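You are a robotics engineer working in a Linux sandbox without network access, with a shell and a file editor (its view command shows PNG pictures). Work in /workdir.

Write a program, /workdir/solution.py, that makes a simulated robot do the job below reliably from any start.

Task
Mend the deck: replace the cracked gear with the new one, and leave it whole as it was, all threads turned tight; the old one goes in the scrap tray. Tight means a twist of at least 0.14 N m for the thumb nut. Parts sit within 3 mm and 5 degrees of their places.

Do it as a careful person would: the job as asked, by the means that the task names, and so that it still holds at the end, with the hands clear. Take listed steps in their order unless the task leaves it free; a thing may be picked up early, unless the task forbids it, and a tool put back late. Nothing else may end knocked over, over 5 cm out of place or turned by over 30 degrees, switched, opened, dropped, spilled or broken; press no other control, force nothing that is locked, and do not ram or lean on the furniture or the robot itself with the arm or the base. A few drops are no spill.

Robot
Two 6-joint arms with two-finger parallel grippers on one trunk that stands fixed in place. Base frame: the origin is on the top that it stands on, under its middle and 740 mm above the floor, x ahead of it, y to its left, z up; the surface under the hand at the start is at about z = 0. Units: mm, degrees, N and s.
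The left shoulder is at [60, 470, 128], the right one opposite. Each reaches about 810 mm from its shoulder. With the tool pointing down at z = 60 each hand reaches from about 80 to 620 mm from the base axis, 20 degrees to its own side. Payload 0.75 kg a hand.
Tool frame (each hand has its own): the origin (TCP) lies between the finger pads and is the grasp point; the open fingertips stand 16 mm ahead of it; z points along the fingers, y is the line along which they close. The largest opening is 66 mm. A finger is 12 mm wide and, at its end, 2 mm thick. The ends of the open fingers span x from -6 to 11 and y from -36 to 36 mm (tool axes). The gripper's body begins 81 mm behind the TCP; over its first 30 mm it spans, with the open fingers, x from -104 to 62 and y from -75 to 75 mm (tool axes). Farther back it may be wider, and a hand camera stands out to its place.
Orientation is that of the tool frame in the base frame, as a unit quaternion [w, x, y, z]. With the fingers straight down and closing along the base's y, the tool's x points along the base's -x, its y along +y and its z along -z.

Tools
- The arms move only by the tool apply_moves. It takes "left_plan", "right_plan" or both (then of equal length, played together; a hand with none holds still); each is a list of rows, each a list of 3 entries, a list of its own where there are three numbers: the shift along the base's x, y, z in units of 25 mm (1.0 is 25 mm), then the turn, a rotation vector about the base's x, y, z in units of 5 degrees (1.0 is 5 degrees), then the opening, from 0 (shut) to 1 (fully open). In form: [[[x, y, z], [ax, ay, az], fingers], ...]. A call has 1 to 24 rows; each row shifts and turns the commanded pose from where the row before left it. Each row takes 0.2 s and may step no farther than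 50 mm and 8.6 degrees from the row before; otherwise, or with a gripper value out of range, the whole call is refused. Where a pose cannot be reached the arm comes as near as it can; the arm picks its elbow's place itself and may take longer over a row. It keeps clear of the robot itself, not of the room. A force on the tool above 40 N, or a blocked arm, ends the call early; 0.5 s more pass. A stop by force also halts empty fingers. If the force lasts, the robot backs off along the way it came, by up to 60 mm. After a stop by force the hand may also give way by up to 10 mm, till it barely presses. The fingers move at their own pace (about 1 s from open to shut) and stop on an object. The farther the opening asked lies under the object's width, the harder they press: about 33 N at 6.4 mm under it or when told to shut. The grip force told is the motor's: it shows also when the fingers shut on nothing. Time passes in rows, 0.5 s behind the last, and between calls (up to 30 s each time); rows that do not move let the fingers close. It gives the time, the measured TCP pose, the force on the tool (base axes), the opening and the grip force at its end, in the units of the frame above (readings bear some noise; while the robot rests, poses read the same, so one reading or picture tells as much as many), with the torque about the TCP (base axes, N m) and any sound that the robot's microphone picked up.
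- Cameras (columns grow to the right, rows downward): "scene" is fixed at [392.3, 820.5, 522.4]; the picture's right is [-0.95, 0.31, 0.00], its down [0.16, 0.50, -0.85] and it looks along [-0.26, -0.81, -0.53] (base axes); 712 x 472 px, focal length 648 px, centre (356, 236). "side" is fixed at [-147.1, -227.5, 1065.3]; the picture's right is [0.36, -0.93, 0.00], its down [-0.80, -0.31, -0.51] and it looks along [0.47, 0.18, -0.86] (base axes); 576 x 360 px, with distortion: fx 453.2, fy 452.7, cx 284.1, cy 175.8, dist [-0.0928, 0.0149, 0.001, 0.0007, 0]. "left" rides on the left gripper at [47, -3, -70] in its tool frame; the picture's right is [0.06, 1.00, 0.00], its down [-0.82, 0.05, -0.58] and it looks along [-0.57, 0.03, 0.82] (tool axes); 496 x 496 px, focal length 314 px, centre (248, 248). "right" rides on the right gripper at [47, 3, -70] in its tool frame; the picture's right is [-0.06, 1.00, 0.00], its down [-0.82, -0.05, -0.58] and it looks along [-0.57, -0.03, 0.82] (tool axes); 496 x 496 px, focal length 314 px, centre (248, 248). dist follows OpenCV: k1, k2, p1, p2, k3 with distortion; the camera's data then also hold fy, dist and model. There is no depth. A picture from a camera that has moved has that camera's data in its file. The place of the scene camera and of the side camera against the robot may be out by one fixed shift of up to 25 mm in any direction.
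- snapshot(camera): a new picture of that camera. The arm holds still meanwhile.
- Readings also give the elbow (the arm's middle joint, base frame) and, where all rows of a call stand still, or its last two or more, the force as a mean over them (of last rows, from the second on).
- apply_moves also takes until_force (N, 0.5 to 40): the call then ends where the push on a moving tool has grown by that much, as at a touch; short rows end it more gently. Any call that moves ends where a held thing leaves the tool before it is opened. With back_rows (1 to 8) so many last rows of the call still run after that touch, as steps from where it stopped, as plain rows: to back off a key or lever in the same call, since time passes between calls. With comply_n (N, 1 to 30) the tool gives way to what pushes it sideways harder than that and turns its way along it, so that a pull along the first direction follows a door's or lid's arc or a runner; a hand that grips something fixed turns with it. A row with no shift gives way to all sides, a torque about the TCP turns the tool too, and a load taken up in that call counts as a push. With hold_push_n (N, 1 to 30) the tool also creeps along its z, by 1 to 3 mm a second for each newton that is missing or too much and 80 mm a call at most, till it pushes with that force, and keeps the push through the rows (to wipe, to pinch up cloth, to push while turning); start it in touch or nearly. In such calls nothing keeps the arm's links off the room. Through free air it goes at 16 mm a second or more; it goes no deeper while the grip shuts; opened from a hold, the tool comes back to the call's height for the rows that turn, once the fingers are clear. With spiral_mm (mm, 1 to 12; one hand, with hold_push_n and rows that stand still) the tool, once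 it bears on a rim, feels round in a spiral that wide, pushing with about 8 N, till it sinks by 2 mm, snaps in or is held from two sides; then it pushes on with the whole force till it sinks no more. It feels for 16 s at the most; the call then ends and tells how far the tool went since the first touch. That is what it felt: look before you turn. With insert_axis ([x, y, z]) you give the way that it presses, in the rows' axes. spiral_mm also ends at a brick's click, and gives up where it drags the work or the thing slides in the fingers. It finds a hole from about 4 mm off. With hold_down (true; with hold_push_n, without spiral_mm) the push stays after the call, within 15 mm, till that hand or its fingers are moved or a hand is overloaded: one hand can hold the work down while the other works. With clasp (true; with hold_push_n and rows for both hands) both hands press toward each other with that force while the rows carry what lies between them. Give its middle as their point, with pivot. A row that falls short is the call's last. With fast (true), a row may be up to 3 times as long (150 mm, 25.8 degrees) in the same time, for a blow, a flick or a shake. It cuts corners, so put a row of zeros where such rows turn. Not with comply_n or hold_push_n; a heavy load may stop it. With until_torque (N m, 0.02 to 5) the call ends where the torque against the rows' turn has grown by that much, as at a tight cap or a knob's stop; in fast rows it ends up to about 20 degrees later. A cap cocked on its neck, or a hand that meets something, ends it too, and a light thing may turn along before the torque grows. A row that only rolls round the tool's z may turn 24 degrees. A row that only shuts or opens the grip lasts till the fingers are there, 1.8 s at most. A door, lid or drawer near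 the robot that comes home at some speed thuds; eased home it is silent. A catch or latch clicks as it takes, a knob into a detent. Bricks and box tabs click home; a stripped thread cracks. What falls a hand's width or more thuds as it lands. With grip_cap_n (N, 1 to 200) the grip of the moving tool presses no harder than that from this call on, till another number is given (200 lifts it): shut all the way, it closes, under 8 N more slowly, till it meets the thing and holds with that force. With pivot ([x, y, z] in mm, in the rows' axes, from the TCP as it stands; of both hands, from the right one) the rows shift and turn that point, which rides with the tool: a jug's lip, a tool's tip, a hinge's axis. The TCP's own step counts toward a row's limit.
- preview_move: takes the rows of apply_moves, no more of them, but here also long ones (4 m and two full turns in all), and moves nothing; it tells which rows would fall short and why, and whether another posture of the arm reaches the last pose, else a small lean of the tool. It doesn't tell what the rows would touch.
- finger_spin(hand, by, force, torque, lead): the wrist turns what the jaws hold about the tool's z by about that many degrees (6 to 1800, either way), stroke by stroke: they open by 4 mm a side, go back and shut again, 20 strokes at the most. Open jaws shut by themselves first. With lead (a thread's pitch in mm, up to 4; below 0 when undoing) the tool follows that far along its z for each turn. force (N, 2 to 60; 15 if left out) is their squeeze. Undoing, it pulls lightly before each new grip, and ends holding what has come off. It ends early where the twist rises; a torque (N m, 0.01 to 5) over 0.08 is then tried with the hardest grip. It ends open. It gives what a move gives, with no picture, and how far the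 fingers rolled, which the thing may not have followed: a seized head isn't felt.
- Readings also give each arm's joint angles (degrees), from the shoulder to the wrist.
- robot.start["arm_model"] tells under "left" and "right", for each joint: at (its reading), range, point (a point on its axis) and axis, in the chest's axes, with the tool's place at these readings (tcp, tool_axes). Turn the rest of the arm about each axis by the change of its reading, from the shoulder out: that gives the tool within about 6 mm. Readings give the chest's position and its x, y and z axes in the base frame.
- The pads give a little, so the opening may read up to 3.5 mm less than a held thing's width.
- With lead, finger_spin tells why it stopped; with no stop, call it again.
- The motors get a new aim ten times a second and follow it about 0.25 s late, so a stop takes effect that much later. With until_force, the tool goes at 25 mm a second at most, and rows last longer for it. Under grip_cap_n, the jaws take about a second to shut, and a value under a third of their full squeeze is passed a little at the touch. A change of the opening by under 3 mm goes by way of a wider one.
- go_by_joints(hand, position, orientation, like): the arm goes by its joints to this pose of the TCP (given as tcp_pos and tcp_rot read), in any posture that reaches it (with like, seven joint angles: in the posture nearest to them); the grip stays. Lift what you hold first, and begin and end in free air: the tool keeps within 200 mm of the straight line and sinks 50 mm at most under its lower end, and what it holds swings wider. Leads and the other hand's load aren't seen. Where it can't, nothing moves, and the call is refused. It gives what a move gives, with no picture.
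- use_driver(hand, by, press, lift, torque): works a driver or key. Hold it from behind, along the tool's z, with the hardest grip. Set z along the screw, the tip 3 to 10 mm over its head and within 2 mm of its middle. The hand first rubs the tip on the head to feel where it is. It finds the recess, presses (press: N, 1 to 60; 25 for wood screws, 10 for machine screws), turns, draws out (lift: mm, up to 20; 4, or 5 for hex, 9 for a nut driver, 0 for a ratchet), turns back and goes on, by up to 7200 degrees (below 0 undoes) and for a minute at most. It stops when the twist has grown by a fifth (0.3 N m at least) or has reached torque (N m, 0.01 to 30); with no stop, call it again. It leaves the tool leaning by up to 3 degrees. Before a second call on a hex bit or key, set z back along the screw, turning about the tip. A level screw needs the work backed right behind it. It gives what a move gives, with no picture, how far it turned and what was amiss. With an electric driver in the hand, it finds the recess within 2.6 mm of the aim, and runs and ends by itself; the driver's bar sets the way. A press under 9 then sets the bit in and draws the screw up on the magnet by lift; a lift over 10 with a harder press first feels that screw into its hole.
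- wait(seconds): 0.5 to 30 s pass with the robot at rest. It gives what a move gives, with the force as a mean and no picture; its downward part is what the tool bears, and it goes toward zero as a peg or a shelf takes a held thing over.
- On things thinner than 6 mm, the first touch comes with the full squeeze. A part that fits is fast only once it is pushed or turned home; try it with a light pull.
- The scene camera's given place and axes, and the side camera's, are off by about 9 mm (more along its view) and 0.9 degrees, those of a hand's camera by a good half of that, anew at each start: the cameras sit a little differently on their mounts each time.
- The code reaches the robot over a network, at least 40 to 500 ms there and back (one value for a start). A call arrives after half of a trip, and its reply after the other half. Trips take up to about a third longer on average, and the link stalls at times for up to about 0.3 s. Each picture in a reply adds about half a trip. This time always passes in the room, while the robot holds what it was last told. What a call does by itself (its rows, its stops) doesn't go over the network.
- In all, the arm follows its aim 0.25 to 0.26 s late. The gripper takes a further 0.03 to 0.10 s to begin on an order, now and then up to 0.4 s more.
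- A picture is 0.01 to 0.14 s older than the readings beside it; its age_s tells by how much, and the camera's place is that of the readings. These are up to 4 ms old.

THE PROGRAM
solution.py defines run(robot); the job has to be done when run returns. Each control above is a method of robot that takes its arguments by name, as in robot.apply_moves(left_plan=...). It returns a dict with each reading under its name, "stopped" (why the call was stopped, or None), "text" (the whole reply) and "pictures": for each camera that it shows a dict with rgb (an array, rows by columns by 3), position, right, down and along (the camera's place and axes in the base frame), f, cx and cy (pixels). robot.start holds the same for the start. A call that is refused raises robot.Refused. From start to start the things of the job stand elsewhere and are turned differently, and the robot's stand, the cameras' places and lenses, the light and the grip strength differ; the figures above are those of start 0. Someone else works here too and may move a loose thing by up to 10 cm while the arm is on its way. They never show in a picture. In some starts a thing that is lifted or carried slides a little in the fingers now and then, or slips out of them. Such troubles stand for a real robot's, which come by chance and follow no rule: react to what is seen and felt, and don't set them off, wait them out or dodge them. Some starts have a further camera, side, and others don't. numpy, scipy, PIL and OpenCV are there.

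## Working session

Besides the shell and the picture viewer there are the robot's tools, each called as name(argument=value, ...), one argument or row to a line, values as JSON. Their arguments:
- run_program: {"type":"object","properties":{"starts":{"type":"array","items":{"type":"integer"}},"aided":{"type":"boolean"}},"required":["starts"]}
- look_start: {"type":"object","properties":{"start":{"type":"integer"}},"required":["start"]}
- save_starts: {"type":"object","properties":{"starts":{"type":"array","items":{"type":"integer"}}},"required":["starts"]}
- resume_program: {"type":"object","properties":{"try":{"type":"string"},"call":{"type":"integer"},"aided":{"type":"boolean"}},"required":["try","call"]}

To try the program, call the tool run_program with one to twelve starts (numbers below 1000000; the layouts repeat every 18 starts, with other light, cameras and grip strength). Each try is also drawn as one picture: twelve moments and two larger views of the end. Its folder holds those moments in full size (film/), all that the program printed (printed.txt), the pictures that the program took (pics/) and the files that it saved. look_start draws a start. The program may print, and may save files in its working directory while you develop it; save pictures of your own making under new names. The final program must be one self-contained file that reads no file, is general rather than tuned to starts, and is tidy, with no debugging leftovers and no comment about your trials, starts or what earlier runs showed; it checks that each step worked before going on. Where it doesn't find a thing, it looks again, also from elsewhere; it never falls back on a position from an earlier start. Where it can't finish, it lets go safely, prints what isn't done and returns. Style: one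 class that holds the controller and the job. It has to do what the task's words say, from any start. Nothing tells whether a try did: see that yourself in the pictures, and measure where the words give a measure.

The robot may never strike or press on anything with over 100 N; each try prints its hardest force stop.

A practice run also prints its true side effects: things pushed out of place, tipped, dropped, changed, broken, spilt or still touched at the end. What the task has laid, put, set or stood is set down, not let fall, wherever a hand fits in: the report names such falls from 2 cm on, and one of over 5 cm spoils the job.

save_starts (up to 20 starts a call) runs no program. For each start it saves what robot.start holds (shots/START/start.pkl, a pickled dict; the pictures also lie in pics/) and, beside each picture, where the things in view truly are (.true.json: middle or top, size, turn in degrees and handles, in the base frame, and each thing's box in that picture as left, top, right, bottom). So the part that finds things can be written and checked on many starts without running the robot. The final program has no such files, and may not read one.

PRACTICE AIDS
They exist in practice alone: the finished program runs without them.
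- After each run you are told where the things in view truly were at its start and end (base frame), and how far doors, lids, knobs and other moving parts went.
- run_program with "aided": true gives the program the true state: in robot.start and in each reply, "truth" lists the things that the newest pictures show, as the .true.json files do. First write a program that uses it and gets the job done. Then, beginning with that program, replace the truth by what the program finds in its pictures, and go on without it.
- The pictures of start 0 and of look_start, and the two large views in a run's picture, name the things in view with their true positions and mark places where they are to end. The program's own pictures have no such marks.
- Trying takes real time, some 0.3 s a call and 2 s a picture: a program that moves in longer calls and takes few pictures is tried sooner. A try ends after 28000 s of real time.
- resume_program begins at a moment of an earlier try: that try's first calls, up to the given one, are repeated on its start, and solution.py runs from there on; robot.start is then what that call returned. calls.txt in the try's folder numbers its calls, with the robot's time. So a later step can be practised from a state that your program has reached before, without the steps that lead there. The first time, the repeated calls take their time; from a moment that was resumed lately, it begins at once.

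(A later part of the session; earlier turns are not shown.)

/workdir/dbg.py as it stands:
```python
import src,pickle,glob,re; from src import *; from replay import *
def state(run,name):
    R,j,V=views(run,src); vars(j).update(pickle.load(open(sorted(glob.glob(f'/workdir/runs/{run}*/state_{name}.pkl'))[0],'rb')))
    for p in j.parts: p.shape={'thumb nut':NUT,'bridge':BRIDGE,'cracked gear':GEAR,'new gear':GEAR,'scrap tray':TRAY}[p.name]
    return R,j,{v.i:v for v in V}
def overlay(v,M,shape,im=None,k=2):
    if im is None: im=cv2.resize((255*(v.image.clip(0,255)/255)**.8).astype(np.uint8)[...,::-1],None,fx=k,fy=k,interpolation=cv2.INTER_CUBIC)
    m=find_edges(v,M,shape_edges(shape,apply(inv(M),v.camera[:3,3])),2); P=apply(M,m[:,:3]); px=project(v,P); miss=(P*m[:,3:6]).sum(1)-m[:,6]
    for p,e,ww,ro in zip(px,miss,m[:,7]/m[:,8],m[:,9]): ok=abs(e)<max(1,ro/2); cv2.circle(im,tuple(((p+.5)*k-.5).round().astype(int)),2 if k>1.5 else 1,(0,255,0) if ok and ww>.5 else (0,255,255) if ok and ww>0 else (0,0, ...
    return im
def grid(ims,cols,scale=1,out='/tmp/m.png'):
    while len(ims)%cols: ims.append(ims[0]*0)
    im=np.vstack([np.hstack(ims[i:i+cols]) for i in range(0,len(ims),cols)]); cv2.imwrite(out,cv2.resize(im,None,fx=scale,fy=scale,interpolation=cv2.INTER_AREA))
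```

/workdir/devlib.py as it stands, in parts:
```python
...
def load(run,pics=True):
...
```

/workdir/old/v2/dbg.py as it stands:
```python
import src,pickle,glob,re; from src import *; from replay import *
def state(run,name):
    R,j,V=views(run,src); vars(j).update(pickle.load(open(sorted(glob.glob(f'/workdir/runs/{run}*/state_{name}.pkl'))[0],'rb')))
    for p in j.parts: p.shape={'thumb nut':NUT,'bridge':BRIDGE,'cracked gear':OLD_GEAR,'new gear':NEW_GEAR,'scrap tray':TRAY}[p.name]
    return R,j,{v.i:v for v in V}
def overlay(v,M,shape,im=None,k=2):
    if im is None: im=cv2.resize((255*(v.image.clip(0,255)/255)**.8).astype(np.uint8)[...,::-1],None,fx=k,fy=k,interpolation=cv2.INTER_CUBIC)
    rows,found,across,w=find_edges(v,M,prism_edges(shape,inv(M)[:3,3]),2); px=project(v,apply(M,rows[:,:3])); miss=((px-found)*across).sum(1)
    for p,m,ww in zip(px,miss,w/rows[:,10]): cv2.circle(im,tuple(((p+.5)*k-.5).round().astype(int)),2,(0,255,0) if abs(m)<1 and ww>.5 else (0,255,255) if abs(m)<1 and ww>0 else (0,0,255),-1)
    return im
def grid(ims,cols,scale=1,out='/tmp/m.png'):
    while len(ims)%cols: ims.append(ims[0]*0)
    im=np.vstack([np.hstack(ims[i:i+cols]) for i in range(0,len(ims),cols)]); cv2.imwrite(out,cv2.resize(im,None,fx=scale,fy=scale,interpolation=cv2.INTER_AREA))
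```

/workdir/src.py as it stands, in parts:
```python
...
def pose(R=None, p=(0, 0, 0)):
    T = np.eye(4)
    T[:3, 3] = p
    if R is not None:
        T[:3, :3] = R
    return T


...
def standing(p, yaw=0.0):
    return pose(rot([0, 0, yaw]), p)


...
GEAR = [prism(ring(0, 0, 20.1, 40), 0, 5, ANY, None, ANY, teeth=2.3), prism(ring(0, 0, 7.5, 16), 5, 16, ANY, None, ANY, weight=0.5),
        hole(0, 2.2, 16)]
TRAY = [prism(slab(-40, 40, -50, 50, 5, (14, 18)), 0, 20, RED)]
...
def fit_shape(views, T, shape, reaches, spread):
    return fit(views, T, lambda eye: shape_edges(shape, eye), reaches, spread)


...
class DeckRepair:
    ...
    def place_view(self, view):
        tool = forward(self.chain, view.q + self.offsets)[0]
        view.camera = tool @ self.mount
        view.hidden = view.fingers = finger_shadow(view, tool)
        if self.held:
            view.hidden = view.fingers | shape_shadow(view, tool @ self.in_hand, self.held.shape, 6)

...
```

resume_program(
  try="023_start29",
  call=241,
  aided=true,
)

```text
start 29: the program ran to its end; ended at 636 s after 131 calls; force stops 0; side effects: none; picture: runs/024_start29/film.png
truly, at the start (base frame, mm): tape deck middle [265.0, 154.0, 34.0], turned -49.0 degrees; reel hub middle [263.0, 180.0, 41.0], turned -49.0 degrees; reel hub middle [291.0, 148.0, 41.0], turned -49.0 degrees; gear middle [225.0, -2.0, 8.0], turned 52.0 degrees; gear bridge middle [255.0, 145.0, 55.0], turned -49.0 degrees; thumb nut middle [221.0, 184.0, 65.0], turned -49.0 degrees; thumb nut middle [289.0, 105.0, 65.0], turned -49.0 degrees; cracked gear middle [255.0, 145.0, 41.0], turned -49.0 degrees; scrap tray top [353.0, -130.0, 4.0], turned -135.0 degrees; scrap tray middle [353.0, -130.0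, 10.0], turned -135.0 degrees; leaflet middle [548.0, -12.0, 133.0], turned -90.0 degrees; top frame middle [296.0, -315.0, 13.0], turned -92.0 degrees; switch board middle [296.0, -435.0, 6.0], turned -87.0 degrees
truly, at the end (base frame, mm): tape deck middle [262.0, 160.0, 34.0], turned -51.0 degrees; reel hub middle [261.0, 187.0, 41.0], turned -51.0 degrees; reel hub middle [287.0, 154.0, 41.0], turned -51.0 degrees; gear middle [251.0, 151.0, 41.0], turned 164.0 degrees; gear bridge middle [251.0, 151.0, 55.0], turned -51.0 degrees; thumb nut middle [218.0, 192.0, 65.0], turned 108.0 degrees; thumb nut middle [140.0, 123.0, 6.0], turned 18.0 degrees; cracked gear middle [356.0, -134.0, 12.0], turned -153.0 degrees; scrap tray top [353.0, -130.0, 4.0], turned -135.0 degrees; switch board middle [296.0, -435.0, 6.0], turned -87.0 degrees; keypad case middle [296.0, -560.0, 13.0], turned -90.0 degrees; top frame middle [296.0, -315.0, 13.0], turned -92.0 degrees; scrap tray middle [353.0, -130.0, 10.0], turned -135.0 degrees; leaflet middle [565.0, -455.0, 133.0], turned -90.0 degrees; leaflet middle [548.0, -12.0, 133.0], turned -90.0 degrees
```

```bash
cd /workdir; grep -v "fit_deck\|follow\| step \|settle\|set_fingers" runs/024_start29/trace.txt | paste -sd' ' | sed 's/ \(stroke\|undo\|tight\|open\) /\n\1 /g' | sed 's/tool//; s/  */ /g' | cut -c1-330
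```

```text
restored /workdir/runs/023_start29/state_s09.pkl start (133.0, 70.0, -50.0)
stroke 0 turned -234 dt 3.1 t478 [225.76 189.93 80.66] F [0.5, -2.9, 0.9] [-0.11, -0.06, 0.03] w 18.8 33.2 (-100.0, 70.0, -50.0)
stroke 1 turned -235 dt 3.1 t486 [225.51 190.83 79.99] F [1.1, -1.2, 0.0] [0.18, -0.04, 0.03] w 18.8 32.7 (27.0, 69.0, -51.0)
stroke 2 turned -234 dt 3.5 t494 [225.2 190.87 80.38] F [0.7, 0.4, -2.1] [-0.1, -0.11, 0.02] w 18.6 32.9 (152.0, 69.0, -51.0)
stroke 3 turned -235 dt 3.5 t503 [225.79 190.9 80.51] F [1.7, -1.3, 0.2] [0.19, -0.04, -0.02] w 18.6 33.0 (-82.0, 68.0, -51.0)
stroke 4 turned -235 dt 3.1 t511 [226.45 191.75 81.52] F [1.3, -1.3, -3.3] [0.02, -0.1, 0.03] w 18.8 33.6 (42.0, 67.0, -51.0)
stroke 5 turned -235 dt 3.1 t519 [225.98 191.95 81.65] F [1.4, -2.0, -3.0] [0.02, -0.07, 0.01] w 18.8 33.4 (168.0, 67.0, -51.0)
stroke 6 turned -235 dt 3.2 t527 [226.28 193.08 81.75] F [1.7, -1.2, -3.7] [0.06, -0.1, -0.03] w 18.8 32.9 (-66.0, 67.0, -51.0)
stroke 7 turned -234 dt 4.0 t537 [226.38 192.73 82.02] F [1.6, -1.8, -1.5] [0.13, 0.03, 0.02] w 18.6 32.7 (60.0, 66.0, -51.0)
stroke 8 turned -235 dt 3.2 t545 [226.23 193.03 82.07] F [1.3, -2.4, 0.6] [0.17, -0.01, 0.02] w 18.6 32.9 (-174.0, 65.0, -51.0) !! stopped in row 5 (left hand): the torque grew by the amount asked; the commanded pose is now the measured one ['stopped in row 5 (left hand): the torque grew by the amount asked; the commanded pose i
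stroke 9 turned -63 dt 1.6 t551 [225.25 192.83 82.29] F [0.7, -0.1, 1.8] [-0.02, 0.01, -0.12] w 18.8 33.4 stopped in row 5 (left hand): the torque grew by the amount asked; the commanded pose is now the measured one (121.0, 65.0, -51.0) time: 551.2 left_tcp_pos: [219.6, 198.3, 81.7] left_tcp_rot: [-0.012, 0.041, 0.999, 0.01] lef
open t553 [225.02 192.31 82.31] F [-0.8, -1.3, 0.3] [0.1, 0.01, 0.01] w 28.8 0.1 (121.0, 65.0, -51.0) == checkpoint a call 293 t 554
undo q5.0 t564 [224.95 193.16 80.9 ] F [0.2, 0.0, 8.1] [0.13, 0.06, -0.03] w 18.4 33.0 (126.0, 65.0, -51.0)
undo q11.1 t566 [224.9 193.19 80.89] F [0.0, 0.6, 8.2] [0.16, 0.0, -0.06] w 18.4 33.2 (132.0, 65.0, -51.0)
undo q17.4 t568 [224.91 193.22 80.99] F [1.4, -0.8, 8.8] [0.14, 0.02, -0.03] w 18.4 33.4 (139.0, 65.0, -51.0)
undo q23.5 t570 [224.91 193.08 80.96] F [0.0, 0.8, 8.4] [0.11, 0.04, -0.03] w 18.4 33.1 (145.0, 65.0, -51.0)
undo q29.6 t571 [224.87 193.09 80.97] F [0.5, 0.5, 8.7] [0.15, 0.04, -0.05] w 18.4 32.9 (151.0, 65.0, -51.0)
undo q36.0 t573 [224.88 193.15 80.84] F [-0.3, -0.4, 10.2] [0.07, 0.02, 0.0] w 18.4 33.0 (157.0, 65.0, -51.0)
undo q41.7 t575 [224.78 193.06 80.88] F [-0.1, 0.7, 9.9] [0.15, 0.01, -0.02] w 18.4 33.4 (163.0, 65.0, -51.0)
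undo q48.1 t577 [224.75 193.09 80.88] F [-0.3, -0.3, 7.9] [0.0, 0.07, -0.01] w 18.4 33.7 (169.0, 65.0, -51.0)
undo q54.1 t579 [224.81 193.06 80.86] F [0.5, -0.4, 8.1] [0.03, 0.07, -0.02] w 18.4 33.2 (175.0, 65.0, -51.0)
undo q60.6 t581 [224.64 192.89 80.93] F [2.0, -0.1, 7.9] [-0.02, 0.11, 0.02] w 18.4 33.0 (-179.0, 65.0, -51.0)
tight q36.1 t593 [225.41 192.91 80.7 ] F [-0.4, 0.8, 4.3] [-0.01, -0.07, 0.05] w 18.8 32.5 (177.0, 65.0, -51.0)
tight q32.1 t595 [225.4 192.91 80.7 ] F [-1.2, 0.4, 3.5] [-0.07, -0.07, 0.05] w 18.8 33.1 (173.0, 65.0, -51.0)
tight q28.2 t597 [225.42 192.88 80.69] F [-1.4, 1.1, 3.4] [-0.12, -0.05, 0.04] w 18.8 32.4 (169.0, 65.0, -51.0)
tight q24.0 t598 [225.42 192.95 80.71] F [-0.2, 0.8, 4.3] [0.05, -0.14, 0.0] w 18.8 32.9 (165.0, 65.0, -51.0)
tight q20.3 t600 [225.44 192.92 80.63] F [-1.2, 0.6, 4.5] [-0.07, -0.11, 0.02] w 18.8 33.2 (162.0, 65.0, -51.0)
tight q16.2 t602 [225.44 192.88 80.7 ] F [-0.7, 1.1, 4.8] [-0.07, -0.07, 0.06] w 18.8 33.3 (158.0, 65.0, -51.0)
tight q11.8 t604 [225.4 192.91 80.66] F [-0.8, -0.3, 3.8] [0.08, -0.14, 0.0] w 18.8 33.0 (153.0, 65.0, -51.0)
tight q7.6 t606 [225.43 192.95 80.52] F [-1.0, 0.7, 4.0] [0.06, -0.07, 0.01] w 18.8 32.9 (149.0, 65.0, -51.0)
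tight q4.1 t608 [225.45 192.89 80.52] F [-1.3, 0.6, 4.0] [-0.11, -0.03, 0.02] w 18.8 32.8 (146.0, 65.0, -51.0)
tight q0.1 t610 [225.43 192.88 80.56] F [-0.2, 1.2, 4.3] [-0.17, -0.01, 0.05] w 18.8 33.0 (142.0, 65.0, -51.0)
tight q-4.0 t612 [225.44 192.83 80.49] F [-0.4, 1.1, 4.0] [0.02, -0.13, 0.02] w 18.8 32.9 (138.0, 65.0, -51.0)
tight q-7.8 t614 [225.46 192.82 80.54] F [-0.8, 1.4, 4.6] [-0.1, -0.07, 0.06] w 18.8 33.0 (134.0, 65.0, -51.0)
tight q-11.8 t616 [225.44 192.84 80.52] F [-0.9, 0.6, 4.1] [-0.17, 0.04, 0.08] w 18.8 32.6 (130.0, 65.0, -51.0)
tight q-16.0 t617 [225.55 192.9 80.46] F [-0.7, 2.0, 3.7] [-0.05, -0.09, 0.05] w 18.8 33.0 (126.0, 65.0, -51.0)
tight q-19.9 t619 [225.58 192.84 80.48] F [-0.9, 1.4, 2.4] [-0.01, -0.17, 0.12] w 18.8 32.5 (122.0, 65.0, -51.0)
tight q-23.7 t621 [225.55 192.91 80.41] F [-1.7, -0.1, 4.0] [-0.07, 0.0, 0.13] w 18.8 32.9 (119.0, 65.0, -51.0)
tight q-27.5 t623 [225.52 192.9 80.41] F [-1.3, 1.6, 4.2] [-0.06, -0.18, 0.15] w 18.8 32.6 (115.0, 65.0, -51.0)
tight q-31.4 t625 [225.61 192.97 80.38] F [-1.3, -0.2, 3.4] [-0.02, -0.17, 0.14] w 18.8 32.8 (113.0, 65.0, -51.0)
tight q-35.1 t627 [225.56 193.2 80.29] F [-1.1, 0.9, 3.4] [-0.07, -0.18, 0.2] w 18.8 33.3 (111.0, 65.0, -51.0)
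tight q-39.7 t629 [225.67 193.3 80.25] F [-1.3, 1.3, 3.7] [-0.08, -0.12, 0.09] w 18.6 32.6 (109.0, 65.0, -51.0)
tight q-43.2 t631 [225.9 193.4 80.36] F [-1.0, 0.8, 4.6] [-0.11, -0.23, 0.17] w 18.6 33.3 (109.0, 65.0, -51.0)
tight q-46.8 t633 [226.02 193.75 80.36] F [-0.3, 0.5, 4.1] [-0.1, -0.11, 0.2] w 18.8 33.1 (108.0, 65.0, -51.0) (108.0, 65.0, -51.0)
```

```bash
cd /workdir
grep -B12 -m1 "lost from sight" runs/023_start27/trace.txt | grep -v "fit_deck\| step " | cut -c1-220; grep -B12 -m1 "lost from sight" runs/023_start33/trace.txt | grep -v "fit_deck\| step " | cut -c1-220; echo; sed -n '1,/checkpoint s01/p' runs/023_start30/trace.txt | grep "spots\|seek_part" | cut -c1-150; sed -n '/checkpoint s05/,$p' runs/023_start30/trace.txt | grep -v "fit_deck\| step \|follow" | cut -c1-200 | head -40
```

```text
 176 t380 follow [9] -> None to [375.72 124.9  112.   -47.55] miss [ 0.81 -3.04 17.73 -0.78 -0.68 -0.18] F[4.3, -3.3, -0.7] Tz0.02 w31.6
 177 t380 spots view new gear [375.72 124.9   -1.3   -0.     0.01   2.18] 150 -> [1] ['1.00']
 177 t380 seek_part view new gear [375.72 124.9   -1.3   -0.     0.01   2.18] 150 -> q0.85 n53 
 177 t380 hand_over new gear [374.33 123.78  -1.3    0.     0.     4.79] -> [374.33 123.78  20.2  -47.76] 
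 178 t382 follow [2] -> None to [374.33 123.78 112.   -47.76] miss [ 4.   -5.58  6.25 -1.39 -1.14 -0.05] F[0.7, -1.3, -1.3] Tz0.03 w31.6
 179 t383 follow [3] -> None to [374.33 123.78  60.2  -47.76] miss [-0.05  1.27 -6.08  0.49  0.29  0.  ] F[0.9, -1.0, 0.9] Tz-0.01 w31.6
 180 t383 locate [1] new gear [374.33 123.78  -1.3    0.     0.     4.79] [6] -> [373.99 123.51  -1.77   0.01   0.     2.59] 
 181 t385 follow [2] -> None to [373.99 123.51  27.73 -47.76] miss [-0.72 -0.19 -0.45 -0.15  0.08 -0.01] F[1.4, -1.2, 0.6] Tz0.03 w31.6
 182 t385 locate [2] new gear [373.99 123.51  -1.77   0.     0.     2.59] [6] -> None 
 182 t385 pick_up new gear RAISED the new gear was lost from sight
== checkpoint s06 call 155 t 320
 155 t320 hand_over new gear [345.3  300.49  -1.11  -0.01   0.     0.02] -> [345.3  300.49  20.39 -90.72] 
 156 t323 follow [11] -> None to [345.3  300.49 112.   -90.72] miss [ 1.42  0.74  1.05 -0.6   0.13 -0.19] F[2.9, -0.9, 0.3] Tz-0.02 w31.5
 157 t323 spots view new gear [345.3  300.49  -1.11  -0.01   0.     0.02] 150 -> [1] ['1.00']
 157 t323 seek_part view new gear [345.3  300.49  -1.11  -0.01   0.     0.02] 150 -> q0.94 n56 
 157 t323 hand_over new gear [344.86 299.12  -1.11   0.     0.     0.62] -> [344.86 299.12  20.39 -90.96] 
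 158 t324 follow [1] -> None to [344.86 299.12 112.   -90.96] miss [ 0.13 -1.44  0.47 -0.25  0.18 -0.22] F[0.9, 0.7, -0.7] Tz-0.03 w31.5
 159 t326 follow [3] -> None to [344.86 299.12  60.39 -90.96] miss [-1.26  0.65 -0.49  0.24  0.21  0.23] F[0.8, -0.1, 0.9] Tz-0.01 w31.5
 160 t326 locate [1] new gear [344.86 299.12  -1.11   0.     0.     0.62] [6] -> None 
 160 t326 pick_up new gear RAISED the new gear was lost from sight

  23 t51 spots view new gear None 380 -> [3] ['0.52', '0.40', '0.31']
  23 t51 seek_part view new gear -> None 
  23 t51 spots view new gear None 380 -> [3] ['1.00', '0.46', '0.40']
  23 t51 seek_part view new gear -> None 
  23 t51 spots view new gear None 380 -> [3] ['0.42', '0.33', '0.31']
  23 t51 seek_part view new gear -> None 
  23 t51 spots view new gear None 380 -> [1] ['0.31']
  23 t51 seek_part view new gear -> None 
  23 t51 spots view new gear None 380 -> [2] ['1.00', '0.31']
  23 t51 seek_part view new gear -> q0.76 n50 
  23 t51 spots view new gear None 380 -> [1] ['1.00']
  23 t51 seek_part view new gear -> q0.75 n49 
  23 t51 spots view scrap tray None 380 -> [0] []
  23 t51 seek_part view scrap tray -> None 
  23 t51 spots view scrap tray None 380 -> [0] []
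  23 t51 seek_part view scrap tray -> None 
  23 t51 spots view scrap tray None 380 -> [0] []
  23 t51 seek_part view scrap tray -> None 
  23 t51 spots view scrap tray None 380 -> [0] []
  23 t51 seek_part view scrap tray -> None 
  23 t51 spots view scrap tray None 380 -> [30] ['0.56', '0.53', '0.48']
  23 t51 seek_part view scrap tray -> q1.00 n39 
  23 t51 spots view scrap tray None 380 -> [30] ['0.58', '0.57', '0.57']
  23 t51 seek_part view scrap tray -> None 
== checkpoint s05 call 146 t 356
 153 t369 settle [287.98 127.09  57.96  -1.92] 0.70 1.50 -> None n2 miss [ 0.31 -0.19  0.95 -0.11  0.05 -0.22]
 155 t372 set_fingers 0 -> None [287.65 127.09  56.53]F[0.7, -0.8, 4.2] Tz0.01 w13.6 g33.4
 160 t381 take_out cracked gear -> True 
 160 t381 hand_over scrap tray [ 437.17 -100.63    1.08   -0.02    0.     83.75] -> [ 437.17 -100.63    1.08  -56.54] 
 162 t384 spots view scrap tray [ 437.17 -100.63    1.08   -0.02    0.     83.75] 150 -> [30] ['0.63', '0.62', '0.58']
 162 t384 seek_part view scrap tray [ 437.17 -100.63    1.08   -0.02    0.     83.75] 150 -> None 
 174 t405 spots view scrap tray None 380 -> [0] []
 174 t405 seek_part view scrap tray -> None 
 174 t405 spots view scrap tray None 380 -> [0] []
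 174 t405 seek_part view scrap tray -> None 
 174 t405 spots view scrap tray None 380 -> [0] []
 174 t405 seek_part view scrap tray -> None 
 174 t405 spots view scrap tray None 380 -> [0] []
 174 t405 seek_part view scrap tray -> None 
 174 t405 spots view scrap tray None 380 -> [19] ['0.34', '0.34', '0.34']
 174 t405 seek_part view scrap tray -> None 
 174 t405 spots view scrap tray None 380 -> [0] []
 174 t405 seek_part view scrap tray -> None 
== checkpoint t01 call 175 t 410
 178 t414 find_deck -> None 
   truth [('tape deck', [300.0, 128.0, 34.0], -92.0, 0), ('gear', [477.0, 151.0, 8.0], 171.0, 0), ('gear bridge', [162.0, 221.0, 5.0], -67.0, 0), ('thumb nut', [198.0, 127.0, 6.0], 20.0, 0), ('thumb n
 178 t414 hand_over scrap tray [ 437.17 -100.63    1.08   -0.02    0.     83.75] -> [ 437.17 -100.63    1.08  -56.54] 
 180 t418 spots view scrap tray [ 437.17 -100.63    1.08   -0.02    0.     83.75] 150 -> [30] ['0.60', '0.59', '0.54']
 180 t418 seek_part view scrap tray [ 437.17 -100.63    1.08   -0.02    0.     83.75] 150 -> None 
 192 t439 spots view scrap tray None 380 -> [0] []
 192 t439 seek_part view scrap tray -> None 
 192 t439 spots view scrap tray None 380 -> [0] []
 192 t439 seek_part view scrap tray -> None 
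 192 t439 spots view scrap tray None 380 -> [0] []
 192 t439 seek_part view scrap tray -> None 
 192 t439 spots view scrap tray None 380 -> [0] []
 192 t439 seek_part view scrap tray -> None 
 192 t439 spots view scrap tray None 380 -> [21] ['0.35', '0.34', '0.34']
 192 t439 seek_part view scrap tray -> None 
 192 t439 spots view scrap tray None 380 -> [0] []
 192 t439 seek_part view scrap tray -> None 
== checkpoint t02 call 193 t 443
 196 t447 find_deck -> None 
   truth [('tape deck', [300.0, 128.0, 34.0], -92.0, 0), ('gear', [477.0, 151.0, 8.0], 171.0, 0), ('gear bridge', [162.0, 221.0, 5.0], -67.0, 0), ('thumb nut', [198.0, 127.0, 6.0], 20.0, 0), ('thumb n
```

```bash
cd /workdir && cat replay.py && cat > an41.py <<'EOF'
from dbg import *
ims=[]
R,j,V=state('023_start33','s06'); v=V[160]; j.held=None; j.place_view(v)
g=standing([344.86,299.12,-1.11])
for r in ((4,3,2,2),(10,6,4,3,2)):
    f=fit_shape([v],g,GEAR,r,(0.1,0.1,3,4,4,0.5)); print(f.pose[:3,3],f.quality,f.count)
ims.append(overlay(v,f.pose,GEAR))
R,j,V=state('023_start27','s06'); v=V[182]; j.place_view(v); j.place_view(V[180])
f=fit_shape([V[180],v],standing([373.99,123.51,-1.77]),GEAR,(4,3,2,2),(0.1,0.1,3,4,4,0.5)); print(f.pose[:3,3],f.quality,f.count)
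ims.append(overlay(v,f.pose,GEAR))
R,j,V=state('023_start30','t01')
for i in (162,172):
    v=V[i]; j.place_view(v); T=standing([437.17,-100.63,1.08],83.75); ims.append(overlay(v,T,TRAY))
grid(ims,2,0.7)
EOF
python3 an41.py
```

```text
"""replays a logged run: robot whose calls return the logged replies in order"""
from devlib import *
class Replay:
    def __init__(s,run):
        s.log=load(run); s.start=s.log[0][2]; s.i=0
    def __getattr__(s,n):
        def g(**kw):
            s.i+=1
            while s.log[s.i][0]=='note': s.i+=1
            assert s.log[s.i][0]==n,(s.i,n,s.log[s.i][0]); return s.log[s.i][2]
        return g
def views(run,src,side='left'):
    """a controller and all hand views in a run, with log index"""
    R=Replay(run); j=src.DeckRepair(R); j.use(side); out=[]
    for i,(n,kw,r) in enumerate(R.log):
        if n=='snapshot' and kw['camera']==side:
            R.i=i-1; v=j.look(); v.i=i; out.append(v)
        elif side+'_tcp_pos' in r: j.reading=r; j.q=j.read_joints()
    return R,j,out
[344.64 299.79  -1.11] 0.06881627663969993 4.404241704940795
[344.97 300.02  -1.11] 0.07496989872306585 4.798073518276214
[374.07 123.33  -2.25] 0.5352286623149621 65.29789680242538
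```

View /tmp/m.png

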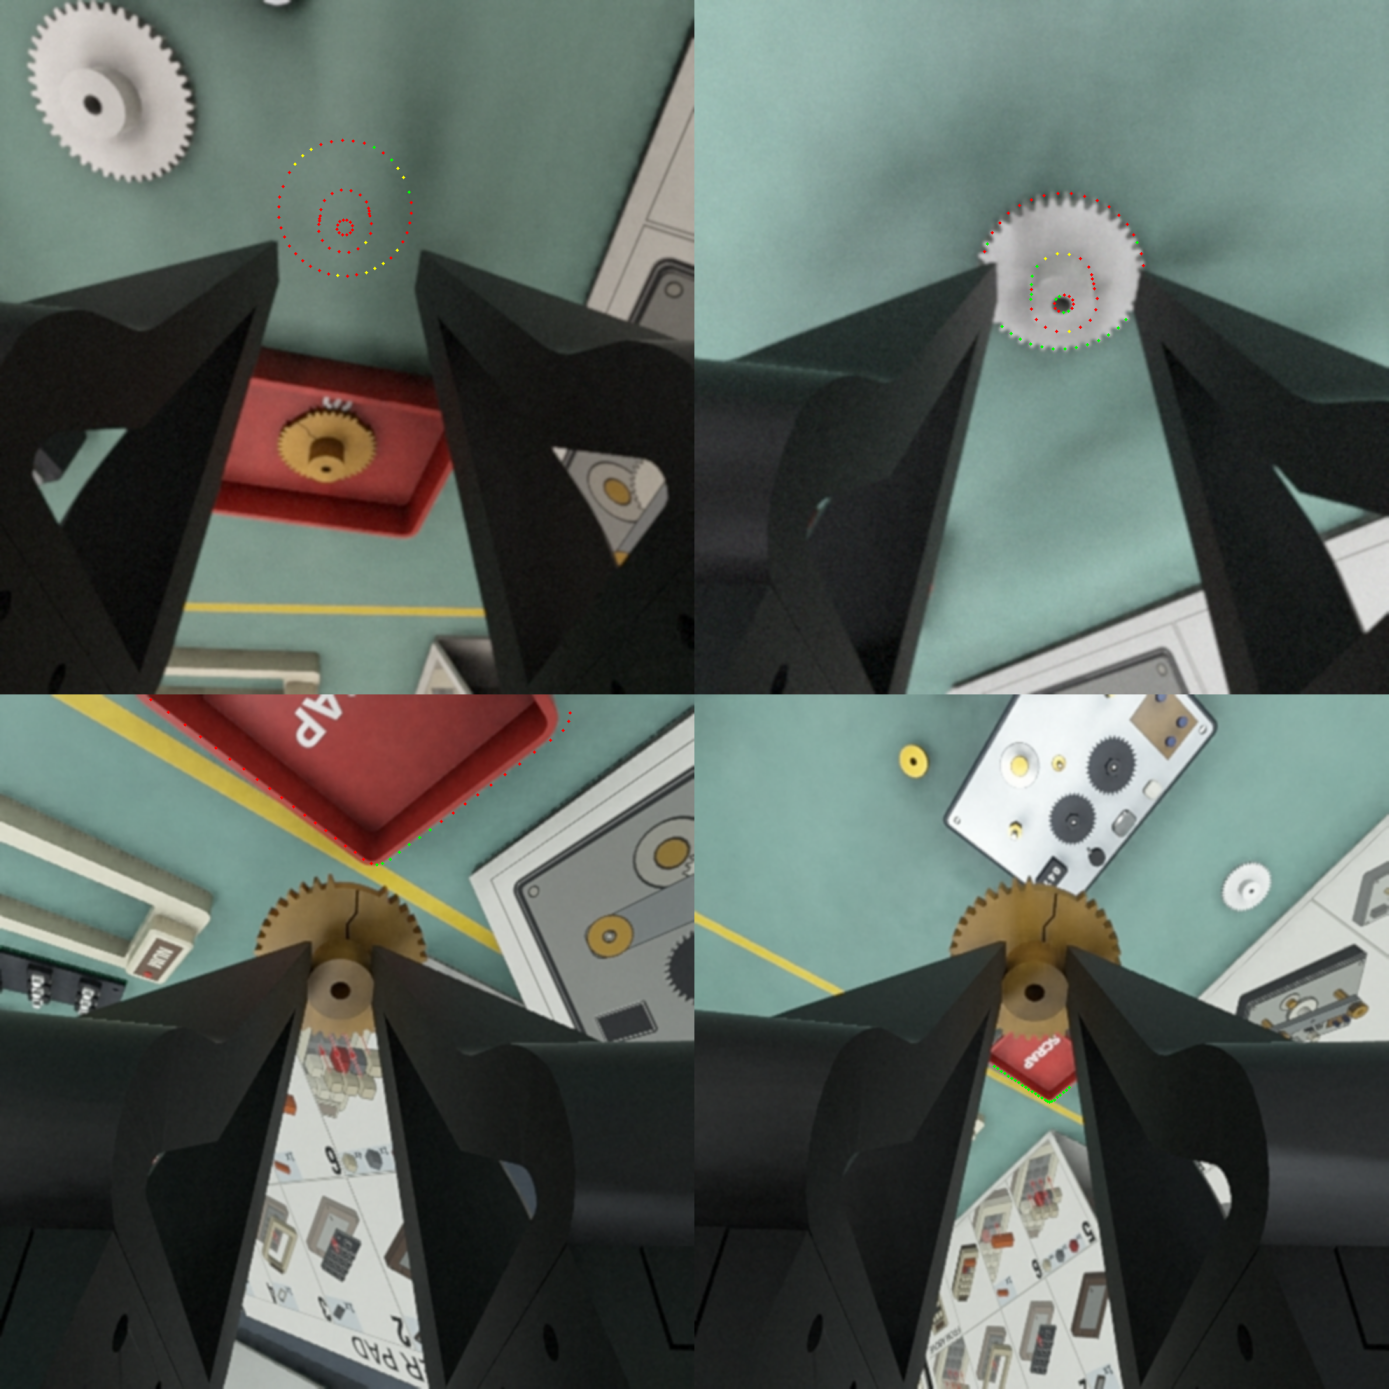

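```bash
cd /workdir && sed -n '/^ 16[4-9]/,/^ 177/p' runs/023_start27/trace.txt | grep -v "fit_deck" | cut -c1-200; echo; awk '/follow/ { s=$0; sub(/.*miss \[/,"",s); sub(/\].*/,"",s); n=split(s,a," "); if (a[1]^2+a[2]^2+a[3]^2>36) print FILENAME, $1, $3,$4, s }' runs/023*/trace.txt | cut -c10-120 | head -40; sed -n '/checkpoint s04/,/checkpoint t02/p' runs/023_start35/trace.txt | grep -v "fit_deck\|spots\|seek_part" | cut -c1-330 | head -32
```

```text
 164 t359 set_fingers 0 -> None [194.33  18.36  55.96]F[-0.5, 0.0, 4.8] Tz-0.01 w13.7 g33.0
 165 t360 step [3] -> None [194.43  18.72  57.08] foot 34.36 F[-0.6, 0.3, -2.3] Tz0.0 w13.7
 165 t360 follow [2] -> None to [194.33  18.36  59.96  53.13] miss [-0.1  -0.36  2.88 -0.25 -0.07 -0.02] F[-0.6, 0.3, -2.3] Tz0.0 w13.7
 166 t362 step [3] -> None [194.36  18.36  60.64] foot 37.92 F[0.0, -2.0, -1.8] Tz0.01 w13.7
 166 t362 follow [2] -> None to [194.33  18.36  61.08  53.13] miss [-0.02  0.    0.44  0.13  0.02 -0.02] F[0.0, -2.0, -1.8] Tz0.01 w13.7
 167 t363 step [5] -> None [194.18  18.94  69.46] foot 46.73 F[-0.4, -0.4, -2.4] Tz0.02 w13.7
 167 t363 follow [4] -> None to [194.33  18.36  69.64  53.13] miss [ 0.15 -0.59  0.19  0.1   0.01 -0.02] F[-0.4, -0.4, -2.4] Tz0.02 w13.7
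 168 t365 step [5] -> None [194.68  18.42  80.23] foot 57.50 F[-0.1, -0.8, -1.4] Tz0.04 w13.7
 168 t365 follow [4] -> None to [194.33  18.36  78.46  53.13] miss [-0.35 -0.06 -1.77  0.01 -0.03 -0.06] F[-0.1, -0.8, -1.4] Tz0.04 w13.7
 168 t365 take_out cracked gear -> True 
 168 t365 hand_over scrap tray [415.48 -45.62   0.44   0.    -0.01  30.15] -> [415.48 -45.62   0.44 -55.42] 
 169 t370 step [17] -> None [416.47 -46.81 119.18] foot 97.39 F[-4.1, 5.1, -1.4] Tz0.0 w13.7
 169 t370 follow [16] -> None to [415.48 -45.62 112.   -55.42] miss [-0.99  1.19 -7.18  0.21 -0.78  0.33] F[-4.1, 5.1, -1.4] Tz0.0 w13.7
 170 t370 spots view scrap tray [415.48 -45.62   0.44   0.    -0.01  30.15] 150 -> [30] ['0.75', '0.74', '0.72']
 170 t370 seek_part view scrap tray [415.48 -45.62   0.44   0.    -0.01  30.15] 150 -> q0.86 n30 
 171 t370 see_held view -> True [ -0.16   0.11 -26.89   0.15   1.13  -0.  ]
 171 t370 hand_over scrap tray [421.53 -55.47  -2.21   0.     0.    30.02] -> [421.53 -55.47  -2.21 -55.47] 
 172 t373 step [5] -> None [421.77 -55.42  39.07] foot 12.97 F[-2.4, 5.4, -0.8] Tz-0.01 w13.7
 172 t373 follow [4] -> None to [421.53 -55.47  46.52 -55.47] miss [-0.24 -0.04  7.46 -0.64 -0.62  0.17] F[-2.4, 5.4, -0.8] Tz-0.01 w13.7
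 173 t374 step [3] -> None [423.71 -57.83  30.9 ] foot 4.89 F[-0.2, 1.5, 5.6] Tz0.01 w13.7
 173 t374 follow [2] -> None to [421.53 -55.47  32.52 -55.47] miss [-2.18  2.37  1.63  0.33  0.27 -0.29] F[-0.2, 1.5, 5.6] Tz0.01 w13.7
 174 t376 set_fingers 23.70 -> None [423.26 -57.14  24.76]F[-2.1, 2.5, 3.3] Tz0.02 w23.7 g0.3
 174 t376 release -> None 
== checkpoint s06 call 175 t 377
 175 t377 hand_over new gear [375.72 124.9   -1.3   -0.     0.01   2.18] -> [375.72 124.9   20.2  -47.55] 
 176 t380 step [10] -> None [374.91 127.94  94.27] F[4.3, -3.3, -0.7] Tz0.02 w31.6
 176 t380 follow [9] -> None to [375.72 124.9  112.   -47.55] miss [ 0.81 -3.04 17.73 -0.78 -0.68 -0.18] F[4.3, -3.3, -0.7] Tz0.02 w31.6
 177 t380 spots view new gear [375.72 124.9   -1.3   -0.     0.01   2.18] 150 -> [1] ['1.00']

start27/trace.txt 107 follow [33] -0.26  4.31 -4.34  0.46 -0.35  0.23
start27/trace.txt 123 follow [19] -1.66  1.88 -5.87 -0.75 -0.48 -0.08
start27/trace.txt 146 follow [6]  0.07  3.23 -7.83  0.85 -0.18 -0.13
start27/trace.txt 169 follow [16] -0.99  1.19 -7.18  0.21 -0.78  0.33
start27/trace.txt 172 follow [4] -0.24 -0.04  7.46 -0.64 -0.62  0.17
start27/trace.txt 176 follow [9]  0.81 -3.04 17.73 -0.78 -0.68 -0.18
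start27/trace.txt 178 follow [2]  4.   -5.58  6.25 -1.39 -1.14 -0.05
start27/trace.txt 179 follow [3] -0.05  1.27 -6.08  0.49  0.29  0.  
start27/trace.txt 202 follow [3]  1.37 -2.25  7.22 -0.7  -0.66  0.02
start27/trace.txt 214 follow [4] -1.82 -3.71 10.85 -1.53 -0.32 -0.19
start27/trace.txt 245 follow [14] -0.55 -1.1   6.23 -0.51 -0.3  -0.07
start27/trace.txt 259 follow [3]  1.67 -3.58  5.16 -0.47 -0.3  -0.11
start27/trace.txt 380 follow [3]  0.5   1.61  6.25 -0.41 -0.1   0.1 
start27/trace.txt 447 follow [3] -1.89  0.58 -6.5   0.89  0.42 -0.56
start28/trace.txt 100 follow [28] -1.16  1.34 -8.13  0.21 -0.24  0.79
start28/trace.txt 396 follow [7] -1.29  1.67 -5.74  1.19 -0.01 -0.58
start29/trace.txt 107 follow [30]  -0.86   3.26 -10.56   0.74  -0.36   0.58
start29/trace.txt 160 follow [15] -2.57 -0.37 -7.71  0.1  -0.52 -0.27
start29/trace.txt 163 follow [4] -0.29  0.07 14.76 -1.23 -0.55  0.23
start29/trace.txt 167 follow [9]  3.23 -0.3  16.39 -0.74 -0.42  0.15
start29/trace.txt 169 follow [2]  2.95 -4.99  6.29 -1.48 -0.7   0.04
start29/trace.txt 170 follow [3] -0.13 -0.53 -6.18  0.24  0.24 -0.05
start29/trace.txt 178 follow [3]  0.95 -3.47  8.25 -1.08 -0.3   0.07
start29/trace.txt 179 follow [19] -0.45  2.61 -5.57 -0.7   0.32  0.17
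start29/trace.txt 359 follow [5] -1.08  0.93 -7.68  0.95  0.27 -0.35
start29/trace.txt 362 follow [3] -0.83  2.57 -6.13  0.96  0.3   0.03
start30/trace.txt 18 follow [16]  2.18  0.7   5.63 -0.63  0.39 -0.26
start30/trace.txt 55 follow [24] -1.68  0.86 -7.43 -0.19  0.45  0.39
start30/trace.txt 161 follow [10] -0.36  2.12 -6.27  0.19  0.    0.36
start30/trace.txt 163 follow [17]  1.22 -0.89 15.1   0.31 -0.35 -0.15
start30/trace.txt 177 follow [6] -2.19 -3.03 -5.02 -0.3   0.06 -0.31
start30/trace.txt 181 follow [17]  0.89  4.68  5.   -0.12  0.95 -0.26
start30/trace.txt 189 follow [5] -6.28 -2.6  -2.82  0.53  0.09 -0.26
start30/trace.txt 195 follow [6]  4.4  -1.41 -4.43  0.09  0.15 -0.14
start30/trace.txt 199 follow [17] -1.44 -1.42 10.9  -0.31 -0.63 -0.04
start30/trace.txt 209 follow [4] -4.5   3.5   2.63 -0.22 -0.26 -0.25
start30/trace.txt 217 follow [17]  217 t490 follow [17
start30/trace.txt 221 follow [10]  5.15 -3.1  -0.19 -0.05 -0.32 -0.08
start30/trace.txt 228 follow [6] -1.13 -1.82  8.15 -0.15 -0.44  0.06
start30/trace.txt 254 follow [3]  254 t550 follow [3
== checkpoint s04 call 121 t 256
 122 t259 step [11] -> None [267.64 238.36 108.94] F[-1.2, 2.0, -1.0] Tz0.02 w28.5
 122 t259 follow [10] -> None to [ 268.35  237.63  112.   -113.25] miss [ 0.71 -0.74  3.06 -0.59 -0.15  0.01] F[-1.2, 2.0, -1.0] Tz0.02 w28.5
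 124 t260 step [3] -> None [269.6  237.26  77.19] F[0.1, -0.8, 0.8] Tz-0.02 w28.5
 124 t260 follow [2] -> None to [ 268.39  237.5    78.54 -113.13] miss [-1.21  0.25  1.36 -0.24 -0.19 -0.04] F[0.1, -0.8, 0.8] Tz-0.02 w28.5
 126 t262 step [2] -> None [268.59 237.07  69.43] F[-0.3, -0.5, 1.4] Tz-0.02 w28.5
 126 t262 follow [1] -> None to [ 268.58  237.78   71.78 -113.08] miss [-0.    0.71  2.35 -0.18 -0.5   0.09] F[-0.3, -0.5, 1.4] Tz-0.02 w28.5
 127 t263 step [5] -> None [268.88 238.79  67.95] F[0.0, -1.2, 1.4] Tz0.02 w28.5
 128 t265 step [5] -> None [268.2  238.31  67.87] F[1.3, -1.1, 0.8] Tz0.01 w28.5
 129 t266 step [5] -> None [268.04 238.56  70.27] F[-0.1, -0.6, 1.0] Tz0.02 w28.5
 130 t268 step [5] -> None [267.26 239.23  70.58] F[-0.9, 0.7, 1.1] Tz-0.01 w28.5
 131 t270 step [5] -> None [269.16 237.24  71.85] F[-0.8, 0.2, 0.8] Tz-0.02 w28.5
 132 t271 step [5] -> None [269.42 237.15  70.83] F[0.6, -0.1, 1.6] Tz0.01 w28.5
 133 t273 step [5] -> None [268.76 238.03  69.1 ] F[-0.1, 0.8, -0.3] Tz0.01 w28.5
 133 t273 settle [ 268.58  237.78   69.78 -113.08] 0.70 1.50 -> None n7 miss [-0.18 -0.26  0.68 -0.1  -0.15 -0.16]
 134 t274 step [2] -> None [269.07 236.87  68.25] F[-0.2, -0.5, 1.6] Tz0.05 w28.5
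 135 t275 set_fingers 0 -> None [269.11 236.94  68.08]F[-0.5, 0.3, 7.3] Tz0.02 w17.2 g33.0
 136 t276 step [3] -> None [269.18 237.19  69.62] foot 51.82 F[0.1, -0.6, -1.1] Tz0.05 w17.2
 136 t276 follow [2] -> None to [ 269.11  236.94   72.08 -112.84] miss [-0.07 -0.25  2.46 -0.28 -0.22 -0.01] F[0.1, -0.6, -1.1] Tz0.05 w17.2
 137 t278 step [3] -> None [268.47 237.49  71.31] foot 53.51 F[1.2, -0.3, -3.1] Tz0.0 w17.2
 137 t278 follow [2] -> None to [ 269.11  236.94   73.62 -112.84] miss [ 0.64 -0.55  2.31 -0.21 -0.29  0.12] F[1.2, -0.3, -3.1] Tz0.0 w17.2
 138 t279 step [5] -> None [269.16 236.94  79.86] foot 62.06 F[-1.3, -1.2, -2.1] Tz-0.01 w17.2
 138 t279 follow [4] -> None to [ 269.11  236.94   80.31 -112.84] miss [-0.05 -0.    0.44  0.14  0.03  0.08] F[-1.3, -1.2, -2.1] Tz-0.01 w17.2
 139 t281 step [5] -> None [269.13 236.8   88.43] foot 70.63 F[0.1, 0.0, -2.4] Tz0.02 w17.2
 139 t281 follow [4] -> None to [ 269.11  236.94   88.86 -112.84] miss [-0.02  0.14  0.44  0.14  0.04  0.14] F[0.1, 0.0, -2.4] Tz0.02 w17.2
 139 t281 take_out bridge -> True 
 139 t281 free_place bridge -> [144.   116.     0.     0.     0.   -76.65] 
 139 t281 hand_over bridge [144.   116.     0.     0.     0.   -76.65] -> [144.   116.    16.5  -76.65] 
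 140 t283 step [7] RAISED the bridge slipped out of the fingers
 140 t283 follow [6] RAISED the bridge slipped out of the fingers
== checkpoint t01 call 141 t 284
 142 t285 set_fingers 10.00 -> None [143.19 115.83 113.13]F[-0.2, -2.1, -0.2] Tz-0.03 w10.1 g0.0
```

```bash
cd /workdir && cat > an42.py <<'EOF'
from devlib import *
import glob,re
for d in sorted(glob.glob('runs/02[23]_*')):
    L=load(d[5:],False)
    for i,(n,kw,r) in enumerate(L):
        if n=='apply_moves' and i>1:
            prev=[x for x in L[:i] if 'left_gripper_width' in x[2]][-1][2]
            rows=kw.get('left_plan')
            if rows and prev['left_grasp_force']>20 and prev['left_gripper_width']>8 and all(x[2]==0 for x in rows) and r['left_gripper_width']<prev['left_gripper_width']-3:
                print(d[5:],i,len(rows),'from',prev['left_tcp_pos'],'to',r['left_tcp_pos'],'w',prev['left_gripper_width'],r['left_gripper_width'],(r['stopped'] or '')[:50],[l for l in r['text'].split('\n') if 'sound' in l or 'thud' in l])
L=load('023_start35',False)
print([t for t in L[144][2]['truth'] if 'bridge' in t['name']])
print(L[0][2]['arm_model']['left']['range'])
EOF
python3 an42.py
```

```text
022_start18 188 5 from [230.4, 267.5, 109.0] to [233.5, 268.6, 31.1] w 18.7 0.0  []
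022_start19 230 17 from [299.7, -96.0, 114.3] to [206.6, 464.2, 315.2] w 13.4 0.0 stopped in row 17 (left hand): the held thing left ['heard: thud']
022_start20 224 8 from [59.0, 211.1, 92.7] to [120.7, 70.9, 112.2] w 17.3 0.0 stopped in row 7 (left hand): the held thing left  []
022_start21 224 6 from [80.9, 340.2, 321.7] to [124.6, 147.4, 321.3] w 13.4 0.0  ['heard: thud']
022_start23 188 6 from [79.0, 345.7, 318.4] to [121.9, 149.0, 322.5] w 13.7 0.0 stopped in row 6 (left hand): the held thing left  ['heard: thud']
023_start30 217 18 from [434.2, -94.1, 111.4] to [204.1, 469.1, 315.8] w 13.6 0.0 stopped in row 18 (left hand): the held thing left ['heard: thud']
023_start30 254 4 from [246.4, 373.6, 21.6] to [244.6, 374.5, 33.0] w 13.6 5.6  []
023_start35 140 7 from [272.9, 236.8, 88.4] to [146.8, 113.8, 113.1] w 17.2 0.0 stopped in row 7 (left hand): the held thing left  []
[{'name': 'gear bridge', 'centre': [217.0, 188.0, 35.0], 'size': [122.0, 18.0, 9.0], 'yaw': -85.0, 'tilt': 0, 'foot_top_z': [30.0, 39.0]}]
[[-175.0, 175.0], [-104.0, 70.0], [0.0, 0.0], [2.0, 178.0], [-175.0, 175.0], [-105.0, 126.0], [-175.0, 175.0]]
```

```bash
cd /workdir && ls runs/023_start35/pics | tail -30 | tr '\n' ' '; cat > an43.py <<'EOF'
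from dbg import *
R,j,V=state('023_start35','t01')
ks=[k for k in V if k>141][:9]; print(ks)
grid([V[k].image[...,::-1].astype(np.uint8) for k in ks],3,0.9)
EOF
python3 an43.py
```

```text
251_left.json 251_left.png 253_left.json 253_left.png 255_left.json 255_left.png 257_left.json 257_left.png 259_left.json 259_left.png 262_left.json 262_left.png 267_left.json 267_left.png 269_left.json 269_left.png 271_left.json 271_left.png 274_left.json 274_left.png 276_left.json 276_left.png 278_left.json 278_left.png 280_left.json 280_left.png 282_left.json 282_left.png 284_left.json 284_left.png [145, 147, 149, 151, 153, 155, 157, 159, 161]
```

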